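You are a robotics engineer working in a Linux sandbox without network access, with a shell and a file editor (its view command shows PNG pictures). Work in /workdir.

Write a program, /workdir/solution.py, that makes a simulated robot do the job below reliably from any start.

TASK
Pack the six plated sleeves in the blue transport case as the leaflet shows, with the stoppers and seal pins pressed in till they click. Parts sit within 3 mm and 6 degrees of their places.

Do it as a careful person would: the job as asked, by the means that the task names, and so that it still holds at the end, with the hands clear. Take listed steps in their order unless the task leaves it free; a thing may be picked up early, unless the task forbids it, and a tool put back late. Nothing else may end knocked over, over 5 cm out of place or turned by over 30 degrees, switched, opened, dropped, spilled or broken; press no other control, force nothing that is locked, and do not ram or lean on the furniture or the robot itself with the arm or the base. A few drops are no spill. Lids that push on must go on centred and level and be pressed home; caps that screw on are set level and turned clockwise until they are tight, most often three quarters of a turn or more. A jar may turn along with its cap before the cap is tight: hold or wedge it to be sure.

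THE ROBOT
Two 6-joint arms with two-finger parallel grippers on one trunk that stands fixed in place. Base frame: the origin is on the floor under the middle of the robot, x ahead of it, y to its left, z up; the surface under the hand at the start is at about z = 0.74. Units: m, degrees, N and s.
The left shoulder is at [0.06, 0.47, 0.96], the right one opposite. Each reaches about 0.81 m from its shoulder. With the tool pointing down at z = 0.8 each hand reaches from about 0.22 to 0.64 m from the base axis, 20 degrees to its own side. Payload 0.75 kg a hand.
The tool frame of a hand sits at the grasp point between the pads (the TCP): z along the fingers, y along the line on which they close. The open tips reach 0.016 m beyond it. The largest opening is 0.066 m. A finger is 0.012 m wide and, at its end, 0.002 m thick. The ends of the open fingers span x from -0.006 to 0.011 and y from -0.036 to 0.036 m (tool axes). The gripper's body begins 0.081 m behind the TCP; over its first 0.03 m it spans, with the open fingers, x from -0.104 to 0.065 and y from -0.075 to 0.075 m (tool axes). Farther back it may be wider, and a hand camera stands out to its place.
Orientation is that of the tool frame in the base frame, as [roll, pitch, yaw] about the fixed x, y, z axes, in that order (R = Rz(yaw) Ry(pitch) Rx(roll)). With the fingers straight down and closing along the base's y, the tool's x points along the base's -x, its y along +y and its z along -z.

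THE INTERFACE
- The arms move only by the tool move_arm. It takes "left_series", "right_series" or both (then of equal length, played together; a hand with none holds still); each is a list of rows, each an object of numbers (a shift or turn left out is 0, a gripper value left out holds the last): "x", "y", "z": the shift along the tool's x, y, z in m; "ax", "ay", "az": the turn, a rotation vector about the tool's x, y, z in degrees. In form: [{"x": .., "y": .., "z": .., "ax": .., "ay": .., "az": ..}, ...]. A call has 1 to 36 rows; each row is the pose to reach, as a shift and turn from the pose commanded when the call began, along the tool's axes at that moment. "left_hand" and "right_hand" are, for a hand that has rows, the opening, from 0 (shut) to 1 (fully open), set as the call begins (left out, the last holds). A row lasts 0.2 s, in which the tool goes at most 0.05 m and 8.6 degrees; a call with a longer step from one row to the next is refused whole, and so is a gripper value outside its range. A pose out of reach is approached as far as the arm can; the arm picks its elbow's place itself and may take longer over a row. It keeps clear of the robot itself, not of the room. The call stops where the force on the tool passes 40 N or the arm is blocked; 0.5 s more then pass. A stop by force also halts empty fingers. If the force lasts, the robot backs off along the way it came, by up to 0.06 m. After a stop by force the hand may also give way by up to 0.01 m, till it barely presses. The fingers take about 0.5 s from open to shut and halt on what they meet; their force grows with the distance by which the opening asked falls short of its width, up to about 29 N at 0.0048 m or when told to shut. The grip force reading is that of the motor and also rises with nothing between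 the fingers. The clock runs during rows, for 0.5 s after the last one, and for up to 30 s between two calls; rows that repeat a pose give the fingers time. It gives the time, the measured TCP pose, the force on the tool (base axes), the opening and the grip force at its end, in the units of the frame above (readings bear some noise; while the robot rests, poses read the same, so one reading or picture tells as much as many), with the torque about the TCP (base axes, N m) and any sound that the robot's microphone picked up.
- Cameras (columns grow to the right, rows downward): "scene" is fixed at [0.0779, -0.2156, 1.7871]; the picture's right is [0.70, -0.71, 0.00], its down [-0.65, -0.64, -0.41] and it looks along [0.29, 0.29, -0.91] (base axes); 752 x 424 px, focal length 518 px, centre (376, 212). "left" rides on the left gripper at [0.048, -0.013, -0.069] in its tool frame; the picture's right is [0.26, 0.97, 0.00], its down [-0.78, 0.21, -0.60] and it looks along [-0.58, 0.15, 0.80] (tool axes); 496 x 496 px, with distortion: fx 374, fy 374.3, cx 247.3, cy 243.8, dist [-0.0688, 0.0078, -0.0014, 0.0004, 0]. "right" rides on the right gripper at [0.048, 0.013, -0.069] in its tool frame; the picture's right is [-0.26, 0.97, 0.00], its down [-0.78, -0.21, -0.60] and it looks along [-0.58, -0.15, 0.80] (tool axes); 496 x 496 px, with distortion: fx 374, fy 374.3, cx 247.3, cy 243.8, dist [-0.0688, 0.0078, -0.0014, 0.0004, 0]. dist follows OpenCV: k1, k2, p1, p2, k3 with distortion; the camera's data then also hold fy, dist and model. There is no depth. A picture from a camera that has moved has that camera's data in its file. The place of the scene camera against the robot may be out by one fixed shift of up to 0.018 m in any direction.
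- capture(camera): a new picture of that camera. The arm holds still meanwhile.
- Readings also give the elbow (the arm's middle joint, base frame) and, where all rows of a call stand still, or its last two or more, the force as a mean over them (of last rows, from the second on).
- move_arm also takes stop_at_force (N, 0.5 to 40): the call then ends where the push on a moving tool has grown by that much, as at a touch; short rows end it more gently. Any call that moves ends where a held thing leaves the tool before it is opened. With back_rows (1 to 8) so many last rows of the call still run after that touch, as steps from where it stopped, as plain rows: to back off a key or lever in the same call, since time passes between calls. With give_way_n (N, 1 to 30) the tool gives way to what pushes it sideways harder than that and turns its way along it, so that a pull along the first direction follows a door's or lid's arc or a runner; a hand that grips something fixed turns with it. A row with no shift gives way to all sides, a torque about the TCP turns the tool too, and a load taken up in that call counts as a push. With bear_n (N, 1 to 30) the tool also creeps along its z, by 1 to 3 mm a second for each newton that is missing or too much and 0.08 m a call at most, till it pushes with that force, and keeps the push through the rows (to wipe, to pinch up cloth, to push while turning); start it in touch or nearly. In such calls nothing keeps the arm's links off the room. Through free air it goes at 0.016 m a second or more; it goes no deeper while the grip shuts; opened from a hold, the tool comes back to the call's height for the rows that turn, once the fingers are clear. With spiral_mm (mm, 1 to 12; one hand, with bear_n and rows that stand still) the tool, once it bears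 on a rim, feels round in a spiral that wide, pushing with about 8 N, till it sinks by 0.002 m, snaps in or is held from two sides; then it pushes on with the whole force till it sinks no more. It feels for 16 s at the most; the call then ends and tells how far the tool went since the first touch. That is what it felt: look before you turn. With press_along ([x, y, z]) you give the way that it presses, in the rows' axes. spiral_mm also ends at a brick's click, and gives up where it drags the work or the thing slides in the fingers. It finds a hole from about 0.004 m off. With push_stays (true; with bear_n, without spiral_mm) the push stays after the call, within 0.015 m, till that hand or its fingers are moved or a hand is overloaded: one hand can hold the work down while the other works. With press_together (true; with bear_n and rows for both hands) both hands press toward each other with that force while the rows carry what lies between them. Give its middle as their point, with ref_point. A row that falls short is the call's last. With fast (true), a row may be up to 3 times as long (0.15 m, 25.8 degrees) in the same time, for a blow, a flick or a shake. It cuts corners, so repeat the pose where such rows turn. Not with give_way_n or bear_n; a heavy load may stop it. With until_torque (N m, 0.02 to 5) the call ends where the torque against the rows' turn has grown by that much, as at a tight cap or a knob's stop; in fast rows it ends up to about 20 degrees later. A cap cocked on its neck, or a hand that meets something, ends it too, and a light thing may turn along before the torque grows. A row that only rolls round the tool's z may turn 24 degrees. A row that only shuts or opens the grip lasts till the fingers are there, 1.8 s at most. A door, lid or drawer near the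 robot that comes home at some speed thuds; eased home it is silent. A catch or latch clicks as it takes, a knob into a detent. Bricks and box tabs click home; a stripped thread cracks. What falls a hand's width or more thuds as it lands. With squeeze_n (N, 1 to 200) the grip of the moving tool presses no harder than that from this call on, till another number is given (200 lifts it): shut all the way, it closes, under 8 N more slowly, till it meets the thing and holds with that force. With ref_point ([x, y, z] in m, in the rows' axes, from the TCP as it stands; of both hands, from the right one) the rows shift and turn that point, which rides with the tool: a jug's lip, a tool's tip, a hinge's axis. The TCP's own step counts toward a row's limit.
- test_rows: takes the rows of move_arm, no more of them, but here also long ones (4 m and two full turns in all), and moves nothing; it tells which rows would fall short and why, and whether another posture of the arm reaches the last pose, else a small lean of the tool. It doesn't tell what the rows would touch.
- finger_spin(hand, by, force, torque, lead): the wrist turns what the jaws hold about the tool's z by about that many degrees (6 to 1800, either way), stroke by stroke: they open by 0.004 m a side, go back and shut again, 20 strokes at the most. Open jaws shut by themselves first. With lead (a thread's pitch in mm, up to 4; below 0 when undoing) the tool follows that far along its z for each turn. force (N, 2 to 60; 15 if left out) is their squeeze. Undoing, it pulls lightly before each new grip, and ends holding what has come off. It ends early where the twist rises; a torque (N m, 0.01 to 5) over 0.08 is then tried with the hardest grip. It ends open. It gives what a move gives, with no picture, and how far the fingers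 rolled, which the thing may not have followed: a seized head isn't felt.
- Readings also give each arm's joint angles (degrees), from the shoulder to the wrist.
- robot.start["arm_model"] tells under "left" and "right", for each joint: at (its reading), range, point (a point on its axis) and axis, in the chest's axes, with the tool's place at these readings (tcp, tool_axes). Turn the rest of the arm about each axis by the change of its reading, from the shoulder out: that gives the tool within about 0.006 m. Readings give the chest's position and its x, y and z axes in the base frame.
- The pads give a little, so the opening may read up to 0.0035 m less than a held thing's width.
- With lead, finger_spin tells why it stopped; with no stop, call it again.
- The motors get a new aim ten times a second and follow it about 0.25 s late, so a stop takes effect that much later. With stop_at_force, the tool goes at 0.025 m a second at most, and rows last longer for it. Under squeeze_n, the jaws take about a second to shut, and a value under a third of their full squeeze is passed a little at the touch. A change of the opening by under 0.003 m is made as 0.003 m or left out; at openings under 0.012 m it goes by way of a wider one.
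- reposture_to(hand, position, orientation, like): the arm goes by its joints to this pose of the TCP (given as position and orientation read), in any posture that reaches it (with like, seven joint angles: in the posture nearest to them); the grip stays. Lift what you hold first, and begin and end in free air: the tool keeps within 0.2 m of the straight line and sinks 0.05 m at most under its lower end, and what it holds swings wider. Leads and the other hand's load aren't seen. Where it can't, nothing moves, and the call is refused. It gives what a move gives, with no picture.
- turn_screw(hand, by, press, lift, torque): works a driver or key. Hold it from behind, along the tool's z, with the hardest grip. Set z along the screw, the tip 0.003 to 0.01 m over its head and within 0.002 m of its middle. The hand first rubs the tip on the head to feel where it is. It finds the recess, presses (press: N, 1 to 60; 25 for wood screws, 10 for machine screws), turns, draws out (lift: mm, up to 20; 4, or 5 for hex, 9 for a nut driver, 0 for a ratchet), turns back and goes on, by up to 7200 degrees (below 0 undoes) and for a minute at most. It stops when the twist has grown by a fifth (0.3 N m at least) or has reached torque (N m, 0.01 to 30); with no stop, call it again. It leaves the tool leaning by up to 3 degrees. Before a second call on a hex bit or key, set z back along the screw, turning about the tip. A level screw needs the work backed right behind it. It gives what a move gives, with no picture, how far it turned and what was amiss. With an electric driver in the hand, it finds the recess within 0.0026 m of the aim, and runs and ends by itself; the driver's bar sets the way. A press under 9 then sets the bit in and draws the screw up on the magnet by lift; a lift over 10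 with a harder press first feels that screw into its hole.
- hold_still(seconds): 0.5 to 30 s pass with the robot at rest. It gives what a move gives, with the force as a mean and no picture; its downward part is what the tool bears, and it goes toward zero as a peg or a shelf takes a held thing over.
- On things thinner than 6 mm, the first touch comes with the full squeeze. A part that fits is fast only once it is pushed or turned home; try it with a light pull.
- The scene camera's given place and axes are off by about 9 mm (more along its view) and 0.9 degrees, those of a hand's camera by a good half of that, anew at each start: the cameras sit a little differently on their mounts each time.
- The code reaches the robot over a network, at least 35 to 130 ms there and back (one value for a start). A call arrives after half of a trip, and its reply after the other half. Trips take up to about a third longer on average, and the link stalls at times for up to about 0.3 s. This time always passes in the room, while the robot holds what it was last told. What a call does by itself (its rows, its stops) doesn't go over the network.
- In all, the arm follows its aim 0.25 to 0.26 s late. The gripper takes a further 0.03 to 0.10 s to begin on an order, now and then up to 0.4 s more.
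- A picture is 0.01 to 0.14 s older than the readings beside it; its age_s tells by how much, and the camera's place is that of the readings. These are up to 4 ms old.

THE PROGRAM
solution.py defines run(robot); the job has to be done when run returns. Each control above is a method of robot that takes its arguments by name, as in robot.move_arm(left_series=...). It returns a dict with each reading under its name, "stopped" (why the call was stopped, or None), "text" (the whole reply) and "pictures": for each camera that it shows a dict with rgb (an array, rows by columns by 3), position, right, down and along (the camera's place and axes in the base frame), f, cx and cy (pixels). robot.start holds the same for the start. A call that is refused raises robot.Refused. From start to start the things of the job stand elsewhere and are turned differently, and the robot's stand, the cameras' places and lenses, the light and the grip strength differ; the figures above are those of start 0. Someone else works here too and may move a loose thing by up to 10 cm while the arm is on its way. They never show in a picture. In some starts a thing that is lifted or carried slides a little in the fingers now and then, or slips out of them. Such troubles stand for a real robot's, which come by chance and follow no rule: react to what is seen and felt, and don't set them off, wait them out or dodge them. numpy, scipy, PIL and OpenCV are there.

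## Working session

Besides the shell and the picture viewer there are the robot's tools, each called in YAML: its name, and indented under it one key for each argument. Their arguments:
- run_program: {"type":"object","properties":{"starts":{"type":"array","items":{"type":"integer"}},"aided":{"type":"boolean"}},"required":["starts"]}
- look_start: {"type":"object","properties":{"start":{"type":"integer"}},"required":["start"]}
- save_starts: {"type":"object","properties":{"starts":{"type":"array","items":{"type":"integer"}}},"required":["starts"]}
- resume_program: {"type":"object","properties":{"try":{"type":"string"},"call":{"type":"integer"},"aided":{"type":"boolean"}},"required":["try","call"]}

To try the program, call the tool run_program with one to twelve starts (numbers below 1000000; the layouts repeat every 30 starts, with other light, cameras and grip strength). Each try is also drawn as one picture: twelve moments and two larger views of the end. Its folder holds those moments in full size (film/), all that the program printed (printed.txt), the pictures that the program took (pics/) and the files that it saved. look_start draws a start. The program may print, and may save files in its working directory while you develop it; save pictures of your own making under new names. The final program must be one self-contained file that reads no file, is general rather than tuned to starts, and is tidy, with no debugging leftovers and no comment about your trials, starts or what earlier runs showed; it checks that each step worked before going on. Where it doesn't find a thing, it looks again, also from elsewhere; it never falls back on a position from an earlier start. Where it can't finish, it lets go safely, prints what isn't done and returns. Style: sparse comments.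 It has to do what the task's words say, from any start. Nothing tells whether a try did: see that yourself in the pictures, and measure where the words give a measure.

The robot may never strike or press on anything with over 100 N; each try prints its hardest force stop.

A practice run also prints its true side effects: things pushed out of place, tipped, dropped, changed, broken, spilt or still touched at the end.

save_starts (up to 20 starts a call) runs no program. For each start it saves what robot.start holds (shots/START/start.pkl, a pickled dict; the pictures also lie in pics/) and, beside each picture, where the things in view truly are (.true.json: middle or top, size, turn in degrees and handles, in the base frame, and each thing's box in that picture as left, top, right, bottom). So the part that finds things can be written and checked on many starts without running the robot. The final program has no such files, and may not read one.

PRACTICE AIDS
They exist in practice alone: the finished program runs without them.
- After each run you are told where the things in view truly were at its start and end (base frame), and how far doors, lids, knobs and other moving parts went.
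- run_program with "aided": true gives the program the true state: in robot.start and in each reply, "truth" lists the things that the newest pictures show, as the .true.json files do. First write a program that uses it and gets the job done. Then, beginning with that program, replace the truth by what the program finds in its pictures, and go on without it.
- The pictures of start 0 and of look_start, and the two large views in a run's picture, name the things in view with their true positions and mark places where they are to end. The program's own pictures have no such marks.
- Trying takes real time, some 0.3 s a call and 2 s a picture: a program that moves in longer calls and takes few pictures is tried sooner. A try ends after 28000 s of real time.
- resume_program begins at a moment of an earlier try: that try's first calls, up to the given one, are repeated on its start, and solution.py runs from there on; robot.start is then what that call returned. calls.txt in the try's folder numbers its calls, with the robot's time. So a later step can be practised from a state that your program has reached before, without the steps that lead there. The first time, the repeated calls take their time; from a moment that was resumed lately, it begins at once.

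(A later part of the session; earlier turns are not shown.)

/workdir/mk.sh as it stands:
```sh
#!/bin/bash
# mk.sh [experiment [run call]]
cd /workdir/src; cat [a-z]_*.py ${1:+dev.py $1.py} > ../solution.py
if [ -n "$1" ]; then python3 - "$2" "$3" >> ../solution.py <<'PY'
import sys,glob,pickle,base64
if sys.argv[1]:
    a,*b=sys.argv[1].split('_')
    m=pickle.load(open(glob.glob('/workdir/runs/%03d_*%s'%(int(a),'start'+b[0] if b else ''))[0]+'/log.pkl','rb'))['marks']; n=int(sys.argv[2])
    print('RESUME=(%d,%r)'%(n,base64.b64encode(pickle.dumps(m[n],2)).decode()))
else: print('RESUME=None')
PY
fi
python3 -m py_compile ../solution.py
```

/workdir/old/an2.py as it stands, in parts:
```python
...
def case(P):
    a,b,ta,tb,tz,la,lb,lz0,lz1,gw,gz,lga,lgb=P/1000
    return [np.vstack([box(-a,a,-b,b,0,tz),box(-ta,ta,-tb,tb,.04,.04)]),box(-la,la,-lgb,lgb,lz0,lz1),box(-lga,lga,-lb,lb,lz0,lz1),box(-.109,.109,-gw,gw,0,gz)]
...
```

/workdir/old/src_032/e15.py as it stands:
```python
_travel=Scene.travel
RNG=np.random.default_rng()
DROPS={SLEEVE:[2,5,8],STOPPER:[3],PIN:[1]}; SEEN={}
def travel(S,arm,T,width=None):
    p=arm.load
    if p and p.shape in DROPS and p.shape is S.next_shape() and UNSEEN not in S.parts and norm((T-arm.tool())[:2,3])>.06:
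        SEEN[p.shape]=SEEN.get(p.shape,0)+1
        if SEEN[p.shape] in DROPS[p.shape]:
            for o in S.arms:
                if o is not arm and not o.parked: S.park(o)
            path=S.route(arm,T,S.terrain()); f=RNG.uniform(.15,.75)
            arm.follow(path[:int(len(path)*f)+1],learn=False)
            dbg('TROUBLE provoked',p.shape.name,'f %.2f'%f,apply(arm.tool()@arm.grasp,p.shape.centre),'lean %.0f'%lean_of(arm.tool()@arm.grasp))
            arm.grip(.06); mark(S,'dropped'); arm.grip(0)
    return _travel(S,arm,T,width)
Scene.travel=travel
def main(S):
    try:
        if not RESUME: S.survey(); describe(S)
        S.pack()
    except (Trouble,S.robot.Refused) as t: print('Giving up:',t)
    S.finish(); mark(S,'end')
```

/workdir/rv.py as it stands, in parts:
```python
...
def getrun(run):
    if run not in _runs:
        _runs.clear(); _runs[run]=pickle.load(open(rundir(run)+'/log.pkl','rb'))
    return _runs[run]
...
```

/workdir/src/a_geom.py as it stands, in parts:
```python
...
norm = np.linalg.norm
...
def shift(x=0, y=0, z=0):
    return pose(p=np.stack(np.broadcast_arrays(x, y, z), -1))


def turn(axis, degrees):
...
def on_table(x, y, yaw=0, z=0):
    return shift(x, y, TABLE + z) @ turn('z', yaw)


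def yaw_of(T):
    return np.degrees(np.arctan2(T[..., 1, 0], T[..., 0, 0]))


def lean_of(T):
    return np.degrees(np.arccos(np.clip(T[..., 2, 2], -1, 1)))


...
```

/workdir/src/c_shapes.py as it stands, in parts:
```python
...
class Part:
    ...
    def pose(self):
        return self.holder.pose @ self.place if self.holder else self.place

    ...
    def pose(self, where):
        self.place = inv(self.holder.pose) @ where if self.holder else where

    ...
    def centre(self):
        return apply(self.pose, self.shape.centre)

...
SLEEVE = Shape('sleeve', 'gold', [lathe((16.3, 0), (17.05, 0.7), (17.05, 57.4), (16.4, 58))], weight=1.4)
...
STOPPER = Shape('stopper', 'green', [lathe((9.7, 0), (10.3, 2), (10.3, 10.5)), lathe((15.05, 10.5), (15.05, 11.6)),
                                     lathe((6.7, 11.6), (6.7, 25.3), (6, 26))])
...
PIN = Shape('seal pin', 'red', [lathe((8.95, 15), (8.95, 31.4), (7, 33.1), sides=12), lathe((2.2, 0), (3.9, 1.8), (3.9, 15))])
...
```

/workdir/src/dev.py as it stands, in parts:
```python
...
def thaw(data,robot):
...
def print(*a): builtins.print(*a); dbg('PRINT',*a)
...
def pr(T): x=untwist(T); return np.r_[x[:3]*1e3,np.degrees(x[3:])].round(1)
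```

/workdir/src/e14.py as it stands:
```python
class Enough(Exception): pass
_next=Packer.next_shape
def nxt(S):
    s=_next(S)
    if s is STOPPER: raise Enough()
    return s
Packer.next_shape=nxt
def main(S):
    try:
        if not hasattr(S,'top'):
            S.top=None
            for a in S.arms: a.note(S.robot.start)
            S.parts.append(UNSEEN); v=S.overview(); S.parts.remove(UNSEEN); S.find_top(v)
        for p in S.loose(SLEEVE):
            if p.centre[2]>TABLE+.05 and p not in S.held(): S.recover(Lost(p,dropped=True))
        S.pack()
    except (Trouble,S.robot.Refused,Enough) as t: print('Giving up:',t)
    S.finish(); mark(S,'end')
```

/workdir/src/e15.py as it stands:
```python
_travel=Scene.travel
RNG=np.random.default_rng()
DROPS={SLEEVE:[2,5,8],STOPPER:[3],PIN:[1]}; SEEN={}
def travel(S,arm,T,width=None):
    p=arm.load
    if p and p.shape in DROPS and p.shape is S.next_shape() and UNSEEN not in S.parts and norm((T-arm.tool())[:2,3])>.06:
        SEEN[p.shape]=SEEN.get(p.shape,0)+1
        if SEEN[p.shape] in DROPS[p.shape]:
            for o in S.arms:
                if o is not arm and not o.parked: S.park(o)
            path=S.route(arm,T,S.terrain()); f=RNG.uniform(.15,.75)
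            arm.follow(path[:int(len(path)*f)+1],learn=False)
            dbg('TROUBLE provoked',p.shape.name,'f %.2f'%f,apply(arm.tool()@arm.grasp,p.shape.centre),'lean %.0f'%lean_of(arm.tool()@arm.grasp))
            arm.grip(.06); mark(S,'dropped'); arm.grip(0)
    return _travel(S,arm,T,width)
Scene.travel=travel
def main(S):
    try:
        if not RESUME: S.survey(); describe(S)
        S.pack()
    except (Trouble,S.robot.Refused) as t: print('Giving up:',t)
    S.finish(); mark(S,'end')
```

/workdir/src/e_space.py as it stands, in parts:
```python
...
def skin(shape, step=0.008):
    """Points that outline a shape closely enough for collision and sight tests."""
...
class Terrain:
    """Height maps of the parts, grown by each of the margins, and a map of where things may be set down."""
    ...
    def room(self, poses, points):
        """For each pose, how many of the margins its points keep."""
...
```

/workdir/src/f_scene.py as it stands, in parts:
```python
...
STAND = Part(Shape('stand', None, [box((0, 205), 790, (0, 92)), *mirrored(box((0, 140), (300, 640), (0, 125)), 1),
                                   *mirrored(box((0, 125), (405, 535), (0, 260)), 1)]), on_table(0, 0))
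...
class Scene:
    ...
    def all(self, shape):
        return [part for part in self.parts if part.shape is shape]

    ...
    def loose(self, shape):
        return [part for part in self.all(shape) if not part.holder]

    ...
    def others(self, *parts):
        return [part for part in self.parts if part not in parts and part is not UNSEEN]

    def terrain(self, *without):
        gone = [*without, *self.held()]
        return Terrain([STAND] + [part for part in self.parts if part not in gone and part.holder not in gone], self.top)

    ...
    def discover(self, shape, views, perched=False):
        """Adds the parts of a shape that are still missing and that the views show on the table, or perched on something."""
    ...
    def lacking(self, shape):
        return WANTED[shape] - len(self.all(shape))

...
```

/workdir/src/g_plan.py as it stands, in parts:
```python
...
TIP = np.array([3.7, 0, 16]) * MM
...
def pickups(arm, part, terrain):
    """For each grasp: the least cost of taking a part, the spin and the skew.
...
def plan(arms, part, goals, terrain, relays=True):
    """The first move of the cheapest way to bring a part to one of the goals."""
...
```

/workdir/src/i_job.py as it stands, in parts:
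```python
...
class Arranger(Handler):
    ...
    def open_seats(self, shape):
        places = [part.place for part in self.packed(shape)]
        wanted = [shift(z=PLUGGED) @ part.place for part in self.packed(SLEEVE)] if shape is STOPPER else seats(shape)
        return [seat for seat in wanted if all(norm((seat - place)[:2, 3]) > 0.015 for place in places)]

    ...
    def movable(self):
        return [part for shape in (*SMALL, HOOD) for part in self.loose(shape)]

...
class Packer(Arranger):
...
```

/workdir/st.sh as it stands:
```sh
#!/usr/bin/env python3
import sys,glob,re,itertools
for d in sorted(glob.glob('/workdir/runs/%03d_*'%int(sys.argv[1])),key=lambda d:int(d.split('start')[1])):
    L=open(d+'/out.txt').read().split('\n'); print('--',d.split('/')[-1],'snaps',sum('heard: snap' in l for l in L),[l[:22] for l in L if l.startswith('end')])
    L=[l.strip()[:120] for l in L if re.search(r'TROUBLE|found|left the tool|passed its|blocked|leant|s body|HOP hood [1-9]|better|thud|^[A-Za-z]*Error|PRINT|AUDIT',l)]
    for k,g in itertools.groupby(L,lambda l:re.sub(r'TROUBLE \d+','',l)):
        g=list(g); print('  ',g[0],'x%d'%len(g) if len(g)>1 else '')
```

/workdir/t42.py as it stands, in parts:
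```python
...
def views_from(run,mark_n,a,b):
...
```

```bash
cd /workdir && cat > t43.py <<'EOF'
from t42 import *
for run,m,a,b,at in (('32_37',491,492,503,None),('32_46',510,523,555,None),('32_43',603,591,603,(.44,.06)),('32_43',793,794,893,(.44,.06))):
    S,V=views_from(run,m,a,b)
    for arm in S.arms:
        if arm.load: S.parts.remove(arm.load); arm.load=None
    gone=min(S.all(SLEEVE),key=lambda p:norm(p.centre[:2]-at)) if at else max(S.loose(SLEEVE),key=lambda p:p.centre[2])
    S.parts.remove(gone); t=time.time(); S.discover(SLEEVE,V,True); p=S.parts[-1]
    print(run,len(V),'%.0fs'%(time.time()-t),'lacking',S.lacking(SLEEVE),p.centre*1e3,lean_of(p.pose),p.merit)
    if S.lacking(SLEEVE): continue
    goals=[S.case.pose@s for s in S.open_seats(SLEEVE)]
    for k in range(5):
        mv=plan(S.arms,p,goals,S.terrain(p))
        if not mv: print('  none'); break
        print('  ',mv.arm.side,'%.1f'%mv.cost,pr(mv.grasp@shift(*TIP))[:3],180-lean_of(mv.grasp),mv.target[:3,3],lean_of(mv.target),mv.goal)
        if mv.goal is not None: break
        p.pose=mv.target
EOF
python3 t43.py
```

```text
   ends 0.0 3.222552682491059 47
32_37 3 2s lacking 0 [380.39 107.93 765.51] 68.31374195145547 55.0
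   left 12.2 [ 4.4  0.8 29. ] 48.00000000000003 [0.35 0.32 0.74] 0.0 None
   left 5.8 [-0.  0. 50.] 30.0 [0.52 0.03 0.74] 0.0 0
32_46 15 8s lacking 0 [ 410.71 -107.47  804.98] 1.3532690787912025 48.0
   right 3.7 [ 0.  0. 50.] 0.0 [ 0.41 -0.13  0.74] 0.0 0
32_43 3 2s lacking 1 [426.25  39.01 761.  ] 0.0 0
   ends 1.7502170879367396 0.0 141
32_43 45 14s lacking 0 [438.99  60.56 793.81] 90.38457236874923 43.0
  none
```

```bash
cd /workdir && cat > t44.py <<'EOF'
from t42 import *
import collections
rng=np.random.default_rng(0)
for run,m in (('32_35',431),('32_40',410),('32_46',433)):
    S=thaw(getrun(run)['marks'][m],None); p=max(S.loose(SLEEVE),key=lambda p:p.centre[2])
    goals=[S.case.pose@s for s in S.open_seats(SLEEVE)]; ter=S.terrain(p); out=[]; t=time.time()
    while len(out)<25:
        T=on_table(rng.uniform(.28,.66),rng.uniform(-.15,.5),rng.uniform(0,360))@SLEEVE.falls[0]
        if ter.room((shift(z=.002)@T)[None],skin(SLEEVE))[0]<1: continue
        p.pose=T; seq=''
        for k in range(6):
            mv=plan(S.arms,p,goals,ter)
            if not mv: seq+='X(%.2f,%.2f)'%tuple(p.centre[:2]); break
            seq+='G' if mv.goal is not None else 'u' if lean_of(mv.target)<5 else 'l'
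            if mv.goal is not None: break
            p.pose=mv.target
        out.append(seq)
    print(run,dict(collections.Counter(out)),'%.0fs'%(time.time()-t))
EOF
python3 t44.py
```

```text
32_35 {'X(0.31,0.36)': 1, 'luG': 12, 'uG': 7, 'X(0.32,0.36)': 1, 'X(0.61,0.01)': 1, 'X(0.64,0.12)': 1, 'X(0.63,-0.10)': 1, 'X(0.32,0.32)': 1} 39s
32_40 {'uG': 13, 'luG': 7, 'X(0.28,0.11)': 1, 'X(0.67,0.08)': 1, 'X(0.31,0.15)': 1, 'X(0.53,-0.08)': 1, 'X(0.54,0.20)': 1} 34s
32_46 {'uG': 6, 'luG': 11, 'X(0.35,0.11)': 1, 'X(0.65,0.15)': 1, 'X(0.32,0.35)': 1, 'X(0.56,0.09)': 1, 'X(0.61,-0.02)': 1, 'X(0.58,0.24)': 1, 'X(0.49,-0.17)': 1, 'X(0.53,0.25)': 1} 35s
```

```bash
cd /workdir && cat > t44.py <<'EOF'
from t42 import *
import collections
rng=np.random.default_rng(0)
for run,m in (('32_35',431),('32_40',410),('32_46',433)):
    S=thaw(getrun(run)['marks'][m],None); p=max(S.loose(SLEEVE),key=lambda p:p.centre[2])
    goals=[S.case.pose@s for s in S.open_seats(SLEEVE)]; ter=S.terrain(p); out=[]; t=time.time()
    free=S.terrain(p,*S.movable()); empty=Terrain([STAND])
    while len(out)<25:
        T=on_table(rng.uniform(.28,.66),rng.uniform(-.15,.5),rng.uniform(0,360))@SLEEVE.falls[0]
        if ter.room((shift(z=.002)@T)[None],skin(SLEEVE))[0]<1: continue
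        p.pose=T; ok=[min(pickups(a,p,t)[0].min() for a in S.arms) for t in (ter,free,empty)]; out.append(ok)
        if not plan(S.arms,p,goals,ter): print(p.centre[:2],'%.0f'%yaw_of(T@turn('y',-90)),np.array(ok),bool(plan(S.arms,p,goals,free)),[(o.shape.name,int(norm(o.centre-p.centre)*1e3)) for o in sorted(S.others(p),key=lambda o:norm(o.centre-p.centre))[:2]])
EOF
python3 t44.py
```

```text
[0.31 0.36] -31 [inf  0.  0.] True [('sleeve', 14), ('sleeve', 198)]
[0.32 0.36] -77 [inf 0.1 0.1] True [('sleeve', 15), ('sleeve', 198)]
[0.61 0.01] 19 [inf inf inf] False [('sleeve', 107), ('short divider', 128)]
[0.64 0.12] -87 [inf inf inf] False [('sleeve', 135), ('short divider', 165)]
[ 0.63 -0.1 ] -98 [inf inf inf] False [('hood', 150), ('short divider', 202)]
[0.32 0.32] 6 [ inf 0.05 0.05] True [('sleeve', 37), ('sleeve', 156)]
[0.28 0.11] 155 [ inf 0.05 0.05] True [('sleeve', 81), ('pin block', 130)]
[0.67 0.08] 66 [inf inf inf] False [('sleeve', 95), ('case', 106)]
[0.31 0.15] -92 [ inf 0.06 0.06] True [('sleeve', 42), ('seal pin', 105)]
[ 0.53 -0.08] 142 [ inf 4.52 3.35] True [('seal pin', 24), ('stopper', 66)]
[0.54 0.2 ] 59 [ inf  inf 0.81] False [('sleeve', 75), ('sleeve', 90)]
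[0.35 0.11] 0 [ inf 0.13 0.13] True [('stopper', 31), ('pin block', 54)]
[0.65 0.15] -89 [inf inf inf] False [('stopper', 136), ('stopper', 169)]
[0.32 0.35] 101 [ inf 0.09 0.09] True [('sleeve', 39), ('seal pin', 100)]
[0.56 0.09] 63 [inf inf inf] False [('stopper', 60), ('stopper', 121)]
[ 0.61 -0.02] -176 [inf inf inf] False [('stopper', 144), ('stopper', 152)]
[0.58 0.24] 80 [inf 1.5 1.5] True [('stopper', 33), ('seal pin', 184)]
[ 0.49 -0.17] -103 [ inf 0.28 0.13] True [('stopper', 25), ('short divider', 108)]
[0.53 0.25] -140 [ inf 0.25 0.25] True [('stopper', 23), ('seal pin', 130)]
```

```bash
cd /workdir && python3 - <<'EOF'
s=open('src/e15.py').read()
s=s.replace("DROPS={SLEEVE:[2,5,8],STOPPER:[3],PIN:[1]}","DROPS={SLEEVE:[1,5,9]}")
s=s.replace("def main(S):","""class Enough(Exception): pass
_prepare=Packer.prepare
def prepare(S,shape):
    if shape is STOPPER: raise Enough('sleeves in')
    _prepare(S,shape)
Packer.prepare=prepare
def main(S):""").replace("S.robot.Refused)","S.robot.Refused,Enough)")
open('src/e16.py','w').write(s)
EOF
./mk.sh e16
```

```text
(no output)
```

run_program:
  starts: [37,43,46,49,53,57,58]
  aided: true

```text
start 37: the program ran to its end; ended at 1675 s after 776 calls; force stops 0; side effects: none; picture: runs/033_start37/film.png
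truly, at the start (base frame, m): transport case middle [0.498, 0.08, 0.76], turned 85.0 degrees; long divider middle [0.618, 0.357, 0.765], turned -97.0 degrees; short divider middle [0.548, 0.366, 0.765], turned -97.0 degrees; short divider middle [0.583, 0.361, 0.765], turned -97.0 degrees; plated sleeve middle [0.411, 0.287, 0.769], turned -82.0 degrees; plated sleeve middle [0.603, 0.22, 0.769], turned 131.0 degrees; plated sleeve middle [0.303, 0.322, 0.769], turned 169.0 degrees; plated sleeve middle [0.333, 0.257, 0.769], turned -135.0 degrees; plated sleeve middle [0.476, 0.346, 0.769], turned -146.0 degrees; plated sleeve middle [0.629, 0.492, 0.769], turned 75.0 degrees; clear hood middle [0.615, -0.213, 0.784], turned -52.0 degrees; green stopper middle [0.347, -0.021, 0.753], turned -166.0 degrees; green stopper middle [0.431, -0.248, 0.753], turned -1.0 degrees; green stopper middle [0.462, -0.067, 0.753], turned 79.0 degrees; green stopper middle [0.423, -0.169, 0.753], turned 120.0 degrees; green stopper middle [0.599, 0.084, 0.753], turned 23.0 degrees
truly, at the end (base frame, m): transport case middle [0.504, 0.083, 0.76], turned 86.0 degrees; long divider middle [0.504, 0.083, 0.761], turned -95.0 degrees; short divider middle [0.505, 0.106, 0.761], turned -4.0 degrees; short divider middle [0.502, 0.061, 0.761], turned -4.0 degrees; plated sleeve middle [0.484, 0.13, 0.773], turned -176.0 degrees; plated sleeve middle [0.478, 0.038, 0.773], turned 112.0 degrees; plated sleeve middle [0.482, 0.085, 0.773], turned -26.0 degrees; plated sleeve middle [0.526, 0.082, 0.773], turned -121.0 degrees; plated sleeve middle [0.524, 0.036, 0.773], turned 35.0 degrees; plated sleeve middle [0.531, 0.126, 0.773], turned 65.0 degrees; clear hood middle [0.615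, -0.213, 0.784], turned -52.0 degrees; green stopper middle [0.347, -0.021, 0.753], turned -166.0 degrees; green stopper middle [0.431, -0.248, 0.753], turned -1.0 degrees; green stopper middle [0.462, -0.067, 0.753], turned 79.0 degrees; green stopper middle [0.423, -0.169, 0.753], turned 120.0 degrees; green stopper middle [0.599, 0.084, 0.753], turned 23.0 degrees
Giving up: sleeves in
Not done: 6 x stopper, 1 x hood, 2 x seal pin.

start 43: the program ran to its end; ended at 1220 s after 546 calls; force stops 0; side effects: none; picture: runs/033_start43/film.png
truly, at the start (base frame, m): transport case middle [0.531, 0.008, 0.76], turned -169.0 degrees; long divider middle [0.586, 0.297, 0.765], turned -89.0 degrees; short divider middle [0.516, 0.296, 0.765], turned -89.0 degrees; short divider middle [0.551, 0.296, 0.765], turned -89.0 degrees; plated sleeve middle [0.318, 0.184, 0.769], turned 45.0 degrees; plated sleeve middle [0.29, 0.005, 0.769], turned 175.0 degrees; plated sleeve middle [0.679, 0.285, 0.769], turned 80.0 degrees; plated sleeve middle [0.369, -0.071, 0.769], turned 121.0 degrees; plated sleeve middle [0.437, 0.352, 0.769], turned -96.0 degrees; plated sleeve middle [0.442, 0.196, 0.769], turned 102.0 degrees; clear hood middle [0.534, -0.199, 0.784], turned -50.0 degrees; green stopper middle [0.302, -0.087, 0.753], turned 17.0 degrees; green stopper middle [0.314, -0.178, 0.753], turned -2.0 degrees; green stopper middle [0.576, -0.394, 0.753], turned -155.0 degrees; green stopper middle [0.266, -0.178, 0.753], turned -179.0 degrees; green stopper middle [0.415, -0.378, 0.753], turned 156.0 degrees
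truly, at the end (base frame, m): transport case middle [0.425, 0.08, 0.76], turned 106.0 degrees; long divider middle [0.425, 0.08, 0.761], turned -74.0 degrees; short divider middle [0.418, 0.102, 0.761], turned 16.0 degrees; short divider middle [0.431, 0.059, 0.761], turned 16.0 degrees; plated sleeve middle [0.392, 0.117, 0.773], turned 46.0 degrees; plated sleeve middle [0.404, 0.073, 0.773], turned -173.0 degrees; plated sleeve middle [0.461, 0.043, 0.773], turned 79.0 degrees; plated sleeve middle [0.416, 0.031, 0.773], turned 130.0 degrees; plated sleeve middle [0.448, 0.086, 0.773], turned -150.0 degrees; plated sleeve middle [0.435, 0.13, 0.773], turned 115.0 degrees; clear hood middle [0.534, -0.199, 0.784], turned -50.0 degrees; green stopper middle [0.302, -0.087, 0.753], turned 17.0 degrees; green stopper middle [0.314, -0.178, 0.753], turned -2.0 degrees; green stopper middle [0.576, -0.394, 0.753], turned -155.0 degrees; green stopper middle [0.266, -0.178, 0.753], turned -179.0 degrees; green stopper middle [0.415, -0.378, 0.753], turned 156.0 degrees
Giving up: sleeves in
Not done: 6 x stopper, 1 x hood, 2 x seal pin.

start 46: the program ran to its end; ended at 1917 s after 853 calls; force stops 0; side effects: pack sleeve2 on the floor; picture: runs/033_start46/film.png
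truly, at the start (base frame, m): transport case middle [0.619, 0.07, 0.76], turned 94.0 degrees; long divider middle [0.648, 0.441, 0.765], turned -71.0 degrees; short divider middle [0.581, 0.418, 0.765], turned -71.0 degrees; short divider middle [0.615, 0.429, 0.765], turned -71.0 degrees; plated sleeve middle [0.484, -0.069, 0.769], turned -111.0 degrees; plated sleeve middle [0.432, 0.405, 0.769], turned 169.0 degrees; plated sleeve middle [0.493, 0.399, 0.769], turned 106.0 degrees; plated sleeve middle [0.359, 0.343, 0.769], turned -144.0 degrees; plated sleeve middle [0.461, 0.236, 0.769], turned -11.0 degrees; plated sleeve middle [0.479, 0.172, 0.769], turned -178.0 degrees; clear hood middle [0.67, -0.195, 0.784], turned -96.0 degrees; green stopper middle [0.463, -0.156, 0.753], turned -4.0 degrees; green stopper middle [0.348, 0.081, 0.753], turned -104.0 degrees; green stopper middle [0.46, 0.012, 0.753], turned 114.0 degrees; green stopper middle [0.497, 0.068, 0.753], turned 116.0 degrees; green stopper middle [0.55, 0.239, 0.753], turned 16.0 degrees
truly, at the end (base frame, m): transport case middle [0.4, -0.085, 0.76], turned 76.0 degrees; long divider middle [0.4, -0.085, 0.761], turned -104.0 degrees; short divider middle [0.405, -0.063, 0.761], turned -14.0 degrees; short divider middle [0.394, -0.107, 0.761], turned -14.0 degrees; plated sleeve middle [0.421, -0.09, 0.773], turned -111.0 degrees; plated sleeve middle [0.434, -0.048, 0.773], turned -170.0 degrees; plated sleeve middle [0.367, -0.121, 0.773], turned -82.0 degrees; plated sleeve middle [0.379, -0.08, 0.773], turned -85.0 degrees; plated sleeve middle [0.389, -0.036, 0.773], turned 167.0 degrees; clear hood middle [0.67, -0.195, 0.784], turned -96.0 degrees; green stopper middle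 [0.463, -0.156, 0.753], turned -4.0 degrees; green stopper middle [0.348, 0.081, 0.753], turned -104.0 degrees; green stopper middle [0.55, 0.239, 0.753], turned 16.0 degrees; green stopper middle [0.385, -0.303, 0.753], turned 105.0 degrees; seal pin middle [0.414, 0.309, 0.749], turned 87.0 degrees; seal pin middle [0.346, 0.2, 0.749], turned -37.0 degrees
Giving up: the sleeve is nowhere to be seen
Not done: 1 x sleeve, 6 x stopper, 1 x hood, 2 x seal pin.

start 49: the program ran to its end; ended at 1497 s after 685 calls; force stops 0; side effects: none; picture: runs/033_start49/film.png
truly, at the start (base frame, m): transport case middle [0.503, -0.025, 0.76], turned -93.0 degrees; long divider middle [0.614, 0.238, 0.765], turned -94.0 degrees; short divider middle [0.544, 0.243, 0.765], turned -94.0 degrees; short divider middle [0.579, 0.241, 0.765], turned -94.0 degrees; plated sleeve middle [0.357, 0.223, 0.769], turned -28.0 degrees; plated sleeve middle [0.465, 0.142, 0.769], turned -158.0 degrees; plated sleeve middle [0.373, 0.14, 0.769], turned 51.0 degrees; plated sleeve middle [0.456, 0.222, 0.769], turned 95.0 degrees; plated sleeve middle [0.598, 0.093, 0.769], turned -83.0 degrees; plated sleeve middle [0.689, 0.263, 0.769], turned 129.0 degrees; clear hood middle [0.48, -0.298, 0.784], turned 68.0 degrees; green stopper middle [0.599, -0.105, 0.753], turned -22.0 degrees; green stopper middle [0.357, -0.115, 0.753], turned 46.0 degrees; green stopper middle [0.351, -0.172, 0.753], turned 11.0 degrees; green stopper middle [0.406, 0.054, 0.753], turned 70.0 degrees; green stopper middle [0.618, -0.006, 0.753], turned -43.0 degrees
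truly, at the end (base frame, m): transport case middle [0.47, -0.007, 0.76], turned -105.0 degrees; long divider middle [0.469, -0.007, 0.761], turned -105.0 degrees; short divider middle [0.475, 0.014, 0.761], turned -15.0 degrees; short divider middle [0.464, -0.029, 0.761], turned -15.0 degrees; plated sleeve middle [0.48, -0.058, 0.773], turned 82.0 degrees; plated sleeve middle [0.492, -0.014, 0.773], turned 166.0 degrees; plated sleeve middle [0.449, -0.002, 0.773], turned 61.0 degrees; plated sleeve middle [0.46, 0.041, 0.773], turned 97.0 degrees; plated sleeve middle [0.503, 0.03, 0.773], turned -82.0 degrees; plated sleeve middle [0.437, -0.046, 0.773], turned -43.0 degrees; clear hood middle [0.48, -0.298, 0.784], turned 68.0 degrees; green stopper middle [0.599, -0.105, 0.753], turned -22.0 degrees; green stopper middle [0.357, -0.115, 0.753], turned 46.0 degrees; green stopper middle [0.351, -0.172, 0.753], turned 11.0 degrees; green stopper middle [0.406, 0.054, 0.753], turned 70.0 degrees; green stopper middle [0.392, -0.243, 0.753], turned -167.0 degrees
Giving up: sleeves in
Not done: 6 x stopper, 1 x hood, 2 x seal pin.

start 53: the program ran to its end; ended at 1484 s after 727 calls; force stops 0; side effects: none; picture: runs/033_start53/film.png
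truly, at the start (base frame, m): transport case middle [0.471, -0.032, 0.76], turned -94.0 degrees; long divider middle [0.619, 0.223, 0.765], turned -101.0 degrees; short divider middle [0.55, 0.236, 0.765], turned -101.0 degrees; short divider middle [0.585, 0.23, 0.765], turned -101.0 degrees; plated sleeve middle [0.399, 0.396, 0.769], turned 18.0 degrees; plated sleeve middle [0.374, 0.157, 0.769], turned 4.0 degrees; plated sleeve middle [0.335, 0.407, 0.769], turned -115.0 degrees; plated sleeve middle [0.316, 0.198, 0.769], turned 15.0 degrees; plated sleeve middle [0.34, 0.296, 0.769], turned 140.0 degrees; plated sleeve middle [0.405, 0.255, 0.769], turned 151.0 degrees; clear hood middle [0.568, -0.365, 0.784], turned 77.0 degrees; green stopper middle [0.582, -0.137, 0.753], turned -130.0 degrees; green stopper middle [0.581, 0.057, 0.753], turned 7.0 degrees; green stopper middle [0.368, -0.164, 0.753], turned -164.0 degrees; green stopper middle [0.559, -0.205, 0.753], turned 118.0 degrees; green stopper middle [0.298, -0.097, 0.753], turned -40.0 degrees
truly, at the end (base frame, m): transport case middle [0.441, 0.054, 0.76], turned -89.0 degrees; long divider middle [0.441, 0.054, 0.761], turned -89.0 degrees; short divider middle [0.44, 0.076, 0.761], turned 1.0 degrees; short divider middle [0.441, 0.031, 0.761], turned 1.0 degrees; plated sleeve middle [0.418, 0.053, 0.773], turned -37.0 degrees; plated sleeve middle [0.465, 0.01, 0.773], turned -139.0 degrees; plated sleeve middle [0.463, 0.055, 0.773], turned 163.0 degrees; plated sleeve middle [0.417, 0.099, 0.773], turned 19.0 degrees; plated sleeve middle [0.419, 0.009, 0.773], turned 66.0 degrees; plated sleeve middle [0.463, 0.099, 0.773], turned 138.0 degrees; clear hood middle [0.568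, -0.365, 0.784], turned 77.0 degrees; green stopper middle [0.582, -0.137, 0.753], turned -130.0 degrees; green stopper middle [0.581, 0.057, 0.753], turned 7.0 degrees; green stopper middle [0.368, -0.164, 0.753], turned -164.0 degrees; green stopper middle [0.559, -0.205, 0.753], turned 118.0 degrees; green stopper middle [0.298, -0.097, 0.753], turned -40.0 degrees
Giving up: sleeves in
Not done: 6 x stopper, 1 x hood, 2 x seal pin.

start 57: the program ran to its end; ended at 1112 s after 500 calls; force stops 0; side effects: none; picture: runs/033_start57/film.png
truly, at the start (base frame, m): transport case middle [0.524, 0.015, 0.76], turned -5.0 degrees; long divider middle [0.618, 0.344, 0.765], turned -106.0 degrees; short divider middle [0.551, 0.364, 0.765], turned -106.0 degrees; short divider middle [0.584, 0.354, 0.765], turned -106.0 degrees; plated sleeve middle [0.275, 0.272, 0.769], turned -114.0 degrees; plated sleeve middle [0.468, 0.365, 0.769], turned -37.0 degrees; plated sleeve middle [0.322, 0.188, 0.769], turned -25.0 degrees; plated sleeve middle [0.572, 0.174, 0.769], turned -134.0 degrees; plated sleeve middle [0.488, 0.204, 0.769], turned 52.0 degrees; plated sleeve middle [0.371, 0.413, 0.769], turned 154.0 degrees; clear hood middle [0.612, -0.223, 0.784], turned -95.0 degrees; green stopper middle [0.386, -0.14, 0.753], turned -87.0 degrees; green stopper middle [0.347, -0.227, 0.753], turned 123.0 degrees; green stopper middle [0.277, -0.027, 0.753], turned -31.0 degrees; green stopper middle [0.336, -0.006, 0.753], turned -103.0 degrees; green stopper middle [0.295, 0.108, 0.753], turned 69.0 degrees
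truly, at the end (base frame, m): transport case middle [0.432, 0.098, 0.76], turned -74.0 degrees; long divider middle [0.432, 0.098, 0.761], turned 106.0 degrees; short divider middle [0.426, 0.119, 0.761], turned -164.0 degrees; short divider middle [0.439, 0.076, 0.761], turned -164.0 degrees; plated sleeve middle [0.454, 0.103, 0.773], turned -109.0 degrees; plated sleeve middle [0.411, 0.092, 0.773], turned -72.0 degrees; plated sleeve middle [0.394, 0.137, 0.773], turned -2.0 degrees; plated sleeve middle [0.466, 0.061, 0.773], turned 147.0 degrees; plated sleeve middle [0.425, 0.047, 0.773], turned 23.0 degrees; plated sleeve middle [0.441, 0.147, 0.773], turned 124.0 degrees; clear hood middle [0.612, -0.223, 0.784], turned -95.0 degrees; green stopper middle [0.386, -0.14, 0.753], turned -87.0 degrees; green stopper middle [0.347, -0.227, 0.753], turned 123.0 degrees; green stopper middle [0.277, -0.027, 0.753], turned -31.0 degrees; green stopper middle [0.336, -0.006, 0.753], turned -103.0 degrees; green stopper middle [0.295, 0.108, 0.753], turned 69.0 degrees
Giving up: sleeves in
Not done: 6 x stopper, 1 x hood, 2 x seal pin.

start 58: the program ran to its end; ended at 1288 s after 571 calls; force stops 0; side effects: none; picture: runs/033_start58/film.png
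truly, at the start (base frame, m): transport case middle [0.5, -0.22, 0.76], turned -90.0 degrees; long divider middle [0.61, 0.052, 0.765], turned -86.0 degrees; short divider middle [0.54, 0.047, 0.765], turned -86.0 degrees; short divider middle [0.575, 0.049, 0.765], turned -86.0 degrees; plated sleeve middle [0.634, -0.241, 0.769], turned -148.0 degrees; plated sleeve middle [0.413, 0.029, 0.769], turned 132.0 degrees; plated sleeve middle [0.329, -0.101, 0.769], turned 125.0 degrees; plated sleeve middle [0.592, -0.097, 0.769], turned -115.0 degrees; plated sleeve middle [0.365, 0.13, 0.769], turned -48.0 degrees; plated sleeve middle [0.325, 0.214, 0.769], turned -7.0 degrees; clear hood middle [0.486, -0.519, 0.784], turned -58.0 degrees; green stopper middle [0.64, -0.36, 0.753], turned -141.0 degrees; green stopper middle [0.378, -0.296, 0.753], turned -3.0 degrees; green stopper middle [0.309, -0.595, 0.753], turned -15.0 degrees; green stopper middle [0.271, -0.282, 0.753], turned -169.0 degrees; green stopper middle [0.33, -0.445, 0.753], turned -68.0 degrees
truly, at the end (base frame, m): transport case middle [0.397, -0.004, 0.76], turned -90.0 degrees; long divider middle [0.397, -0.005, 0.761], turned -90.0 degrees; short divider middle [0.397, 0.018, 0.761], turned 0.0 degrees; short divider middle [0.397, -0.027, 0.761], turned 0.0 degrees; plated sleeve middle [0.42, -0.048, 0.773], turned -119.0 degrees; plated sleeve middle [0.375, 0.04, 0.773], turned 136.0 degrees; plated sleeve middle [0.352, -0.101, 0.757], turned -132.0 degrees; plated sleeve middle [0.376, -0.049, 0.773], turned -110.0 degrees; plated sleeve middle [0.375, -0.005, 0.773], turned -62.0 degrees; plated sleeve middle [0.419, 0.04, 0.773], turned 7.0 degrees; clear hood middle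 [0.486, -0.519, 0.784], turned -58.0 degrees; green stopper middle [0.64, -0.36, 0.753], turned -141.0 degrees; green stopper middle [0.378, -0.296, 0.753], turned -3.0 degrees; green stopper middle [0.309, -0.595, 0.753], turned -15.0 degrees; green stopper middle [0.271, -0.282, 0.753], turned -169.0 degrees; green stopper middle [0.33, -0.445, 0.753], turned -68.0 degrees
Giving up: there is no way to pack the sleeve
Not done: 1 x sleeve, 6 x stopper, 1 x hood, 2 x seal pin.
```

```bash
cd /workdir && ./st.sh 33 | grep -v -E "better|thud|PRINT|slipped" | cut -c1-110; grep -h -E "ends" runs/033*/out.txt | awk '{printf "%.2f/%.2f(%d) ",$2,$3,$4}'; echo; F='settle|bring|lower|TRUE|measure .* bore'; grep -v -E "$F" runs/033_start58/out.txt | tail -32 | cut -c1-200 | head -14
```

```text
-- 033_start37 snaps 0 ['end real 1290 cpu 98 [']
   TROUBLE provoked sleeve f 0.73 [0.48 0.14 0.84] lean 0 
   TROUBLE 362 something lies in the cell 
   TROUBLE 390 the sleeve does not enter its cell 
   TROUBLE 414 something lies in the cell 
   TROUBLE provoked sleeve f 0.56 [0.46 0.12 0.88] lean 1 
   TROUBLE 488 something lies in the cell 
   TROUBLE 496 the sleeve has turned in the hand 
   TROUBLE 504 lost sight of the sleeve 
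   TROUBLE provoked sleeve f 0.17 [0.28 0.5  0.86] lean 90 
-- 033_start43 snaps 0 ["end real 848 cpu 65 ['"]
   TROUBLE provoked sleeve f 0.52 [0.42 0.23 0.84] lean 0 
   TROUBLE 353 lost sight of the sleeve 
   TROUBLE provoked sleeve f 0.50 [ 0.4  -0.02  0.84] lean 1 
-- 033_start46 snaps 0 ['end real 1247 cpu 59 [']
   TROUBLE provoked sleeve f 0.48 [0.45 0.08 0.84] lean 1 
   TROUBLE provoked sleeve f 0.61 [0.51 0.11 0.84] lean 2 
   TROUBLE provoked sleeve f 0.58 [0.38 0.12 0.85] lean 43 
   TROUBLE 647 the sleeve is nowhere to be seen x2
-- 033_start49 snaps 0 ['end real 1047 cpu 77 [']
   TROUBLE 224 the short divider does not slide in 
   TROUBLE provoked sleeve f 0.53 [0.46 0.09 0.84] lean 1 
   TROUBLE provoked sleeve f 0.74 [ 0.44 -0.03  0.85] lean 1 
   TROUBLE provoked sleeve f 0.69 [0.35 0.12 0.86] lean 22 
-- 033_start53 snaps 0 ['end real 1052 cpu 72 [']
   TROUBLE 241 the short divider does not slide in 
   TROUBLE provoked sleeve f 0.37 [0.39 0.14 0.83] lean 0 
   TROUBLE provoked sleeve f 0.16 [0.34 0.29 0.86] lean 1 
   TROUBLE provoked sleeve f 0.61 [0.41 0.04 0.85] lean 1 
-- 033_start57 snaps 0 ["end real 778 cpu 58 ['"]
   TROUBLE provoked sleeve f 0.67 [0.39 0.14 0.84] lean 0 
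   TROUBLE provoked sleeve f 0.66 [0.42 0.14 0.87] lean 0 
-- 033_start58 snaps 0 ['end real 950 cpu 145 [']
   TROUBLE provoked sleeve f 0.54 [ 0.36 -0.07  0.83] lean 1 
   TROUBLE provoked sleeve f 0.15 [ 0.64 -0.24  0.84] lean 1 
   [call 554] stopped in row 6 (left hand): the held thing left the tool; the commanded pose is now the measur
   TROUBLE 567 there is no way to pack the sleeve x10
0.00/1.78(45) 2.26/0.00(62) 2.02/0.01(53) 1.10/2.69(35) 0.01/1.81(41) 0.00/3.21(56) 0.00/2.05(44) 0.61/1.45(65) 2.72/0.00(68) 3.15/0.00(36) 0.00/3.15(62) 3.00/0.00(58) 
== call 567 t 1239.4 real 870 sleeve
  workload 9.74270153049386 ['sleeve'] 1
== call 567 t 1239.4 real 876 sleeve
== call 567 t 1239.4 real 878 sleeve
TROUBLE 567 there is no way to pack the sleeve
== call 567 t 1239.4 real 878 sleeve
  workload 9.74270153049386 ['sleeve'] 1
== call 567 t 1239.4 real 885 sleeve
== call 567 t 1239.4 real 888 sleeve
TROUBLE 567 there is no way to pack the sleeve
== call 567 t 1239.4 real 888 sleeve
  workload 9.74270153049386 ['sleeve'] 1
== call 567 t 1239.4 real 894 sleeve
== call 567 t 1239.4 real 897 sleeve
```

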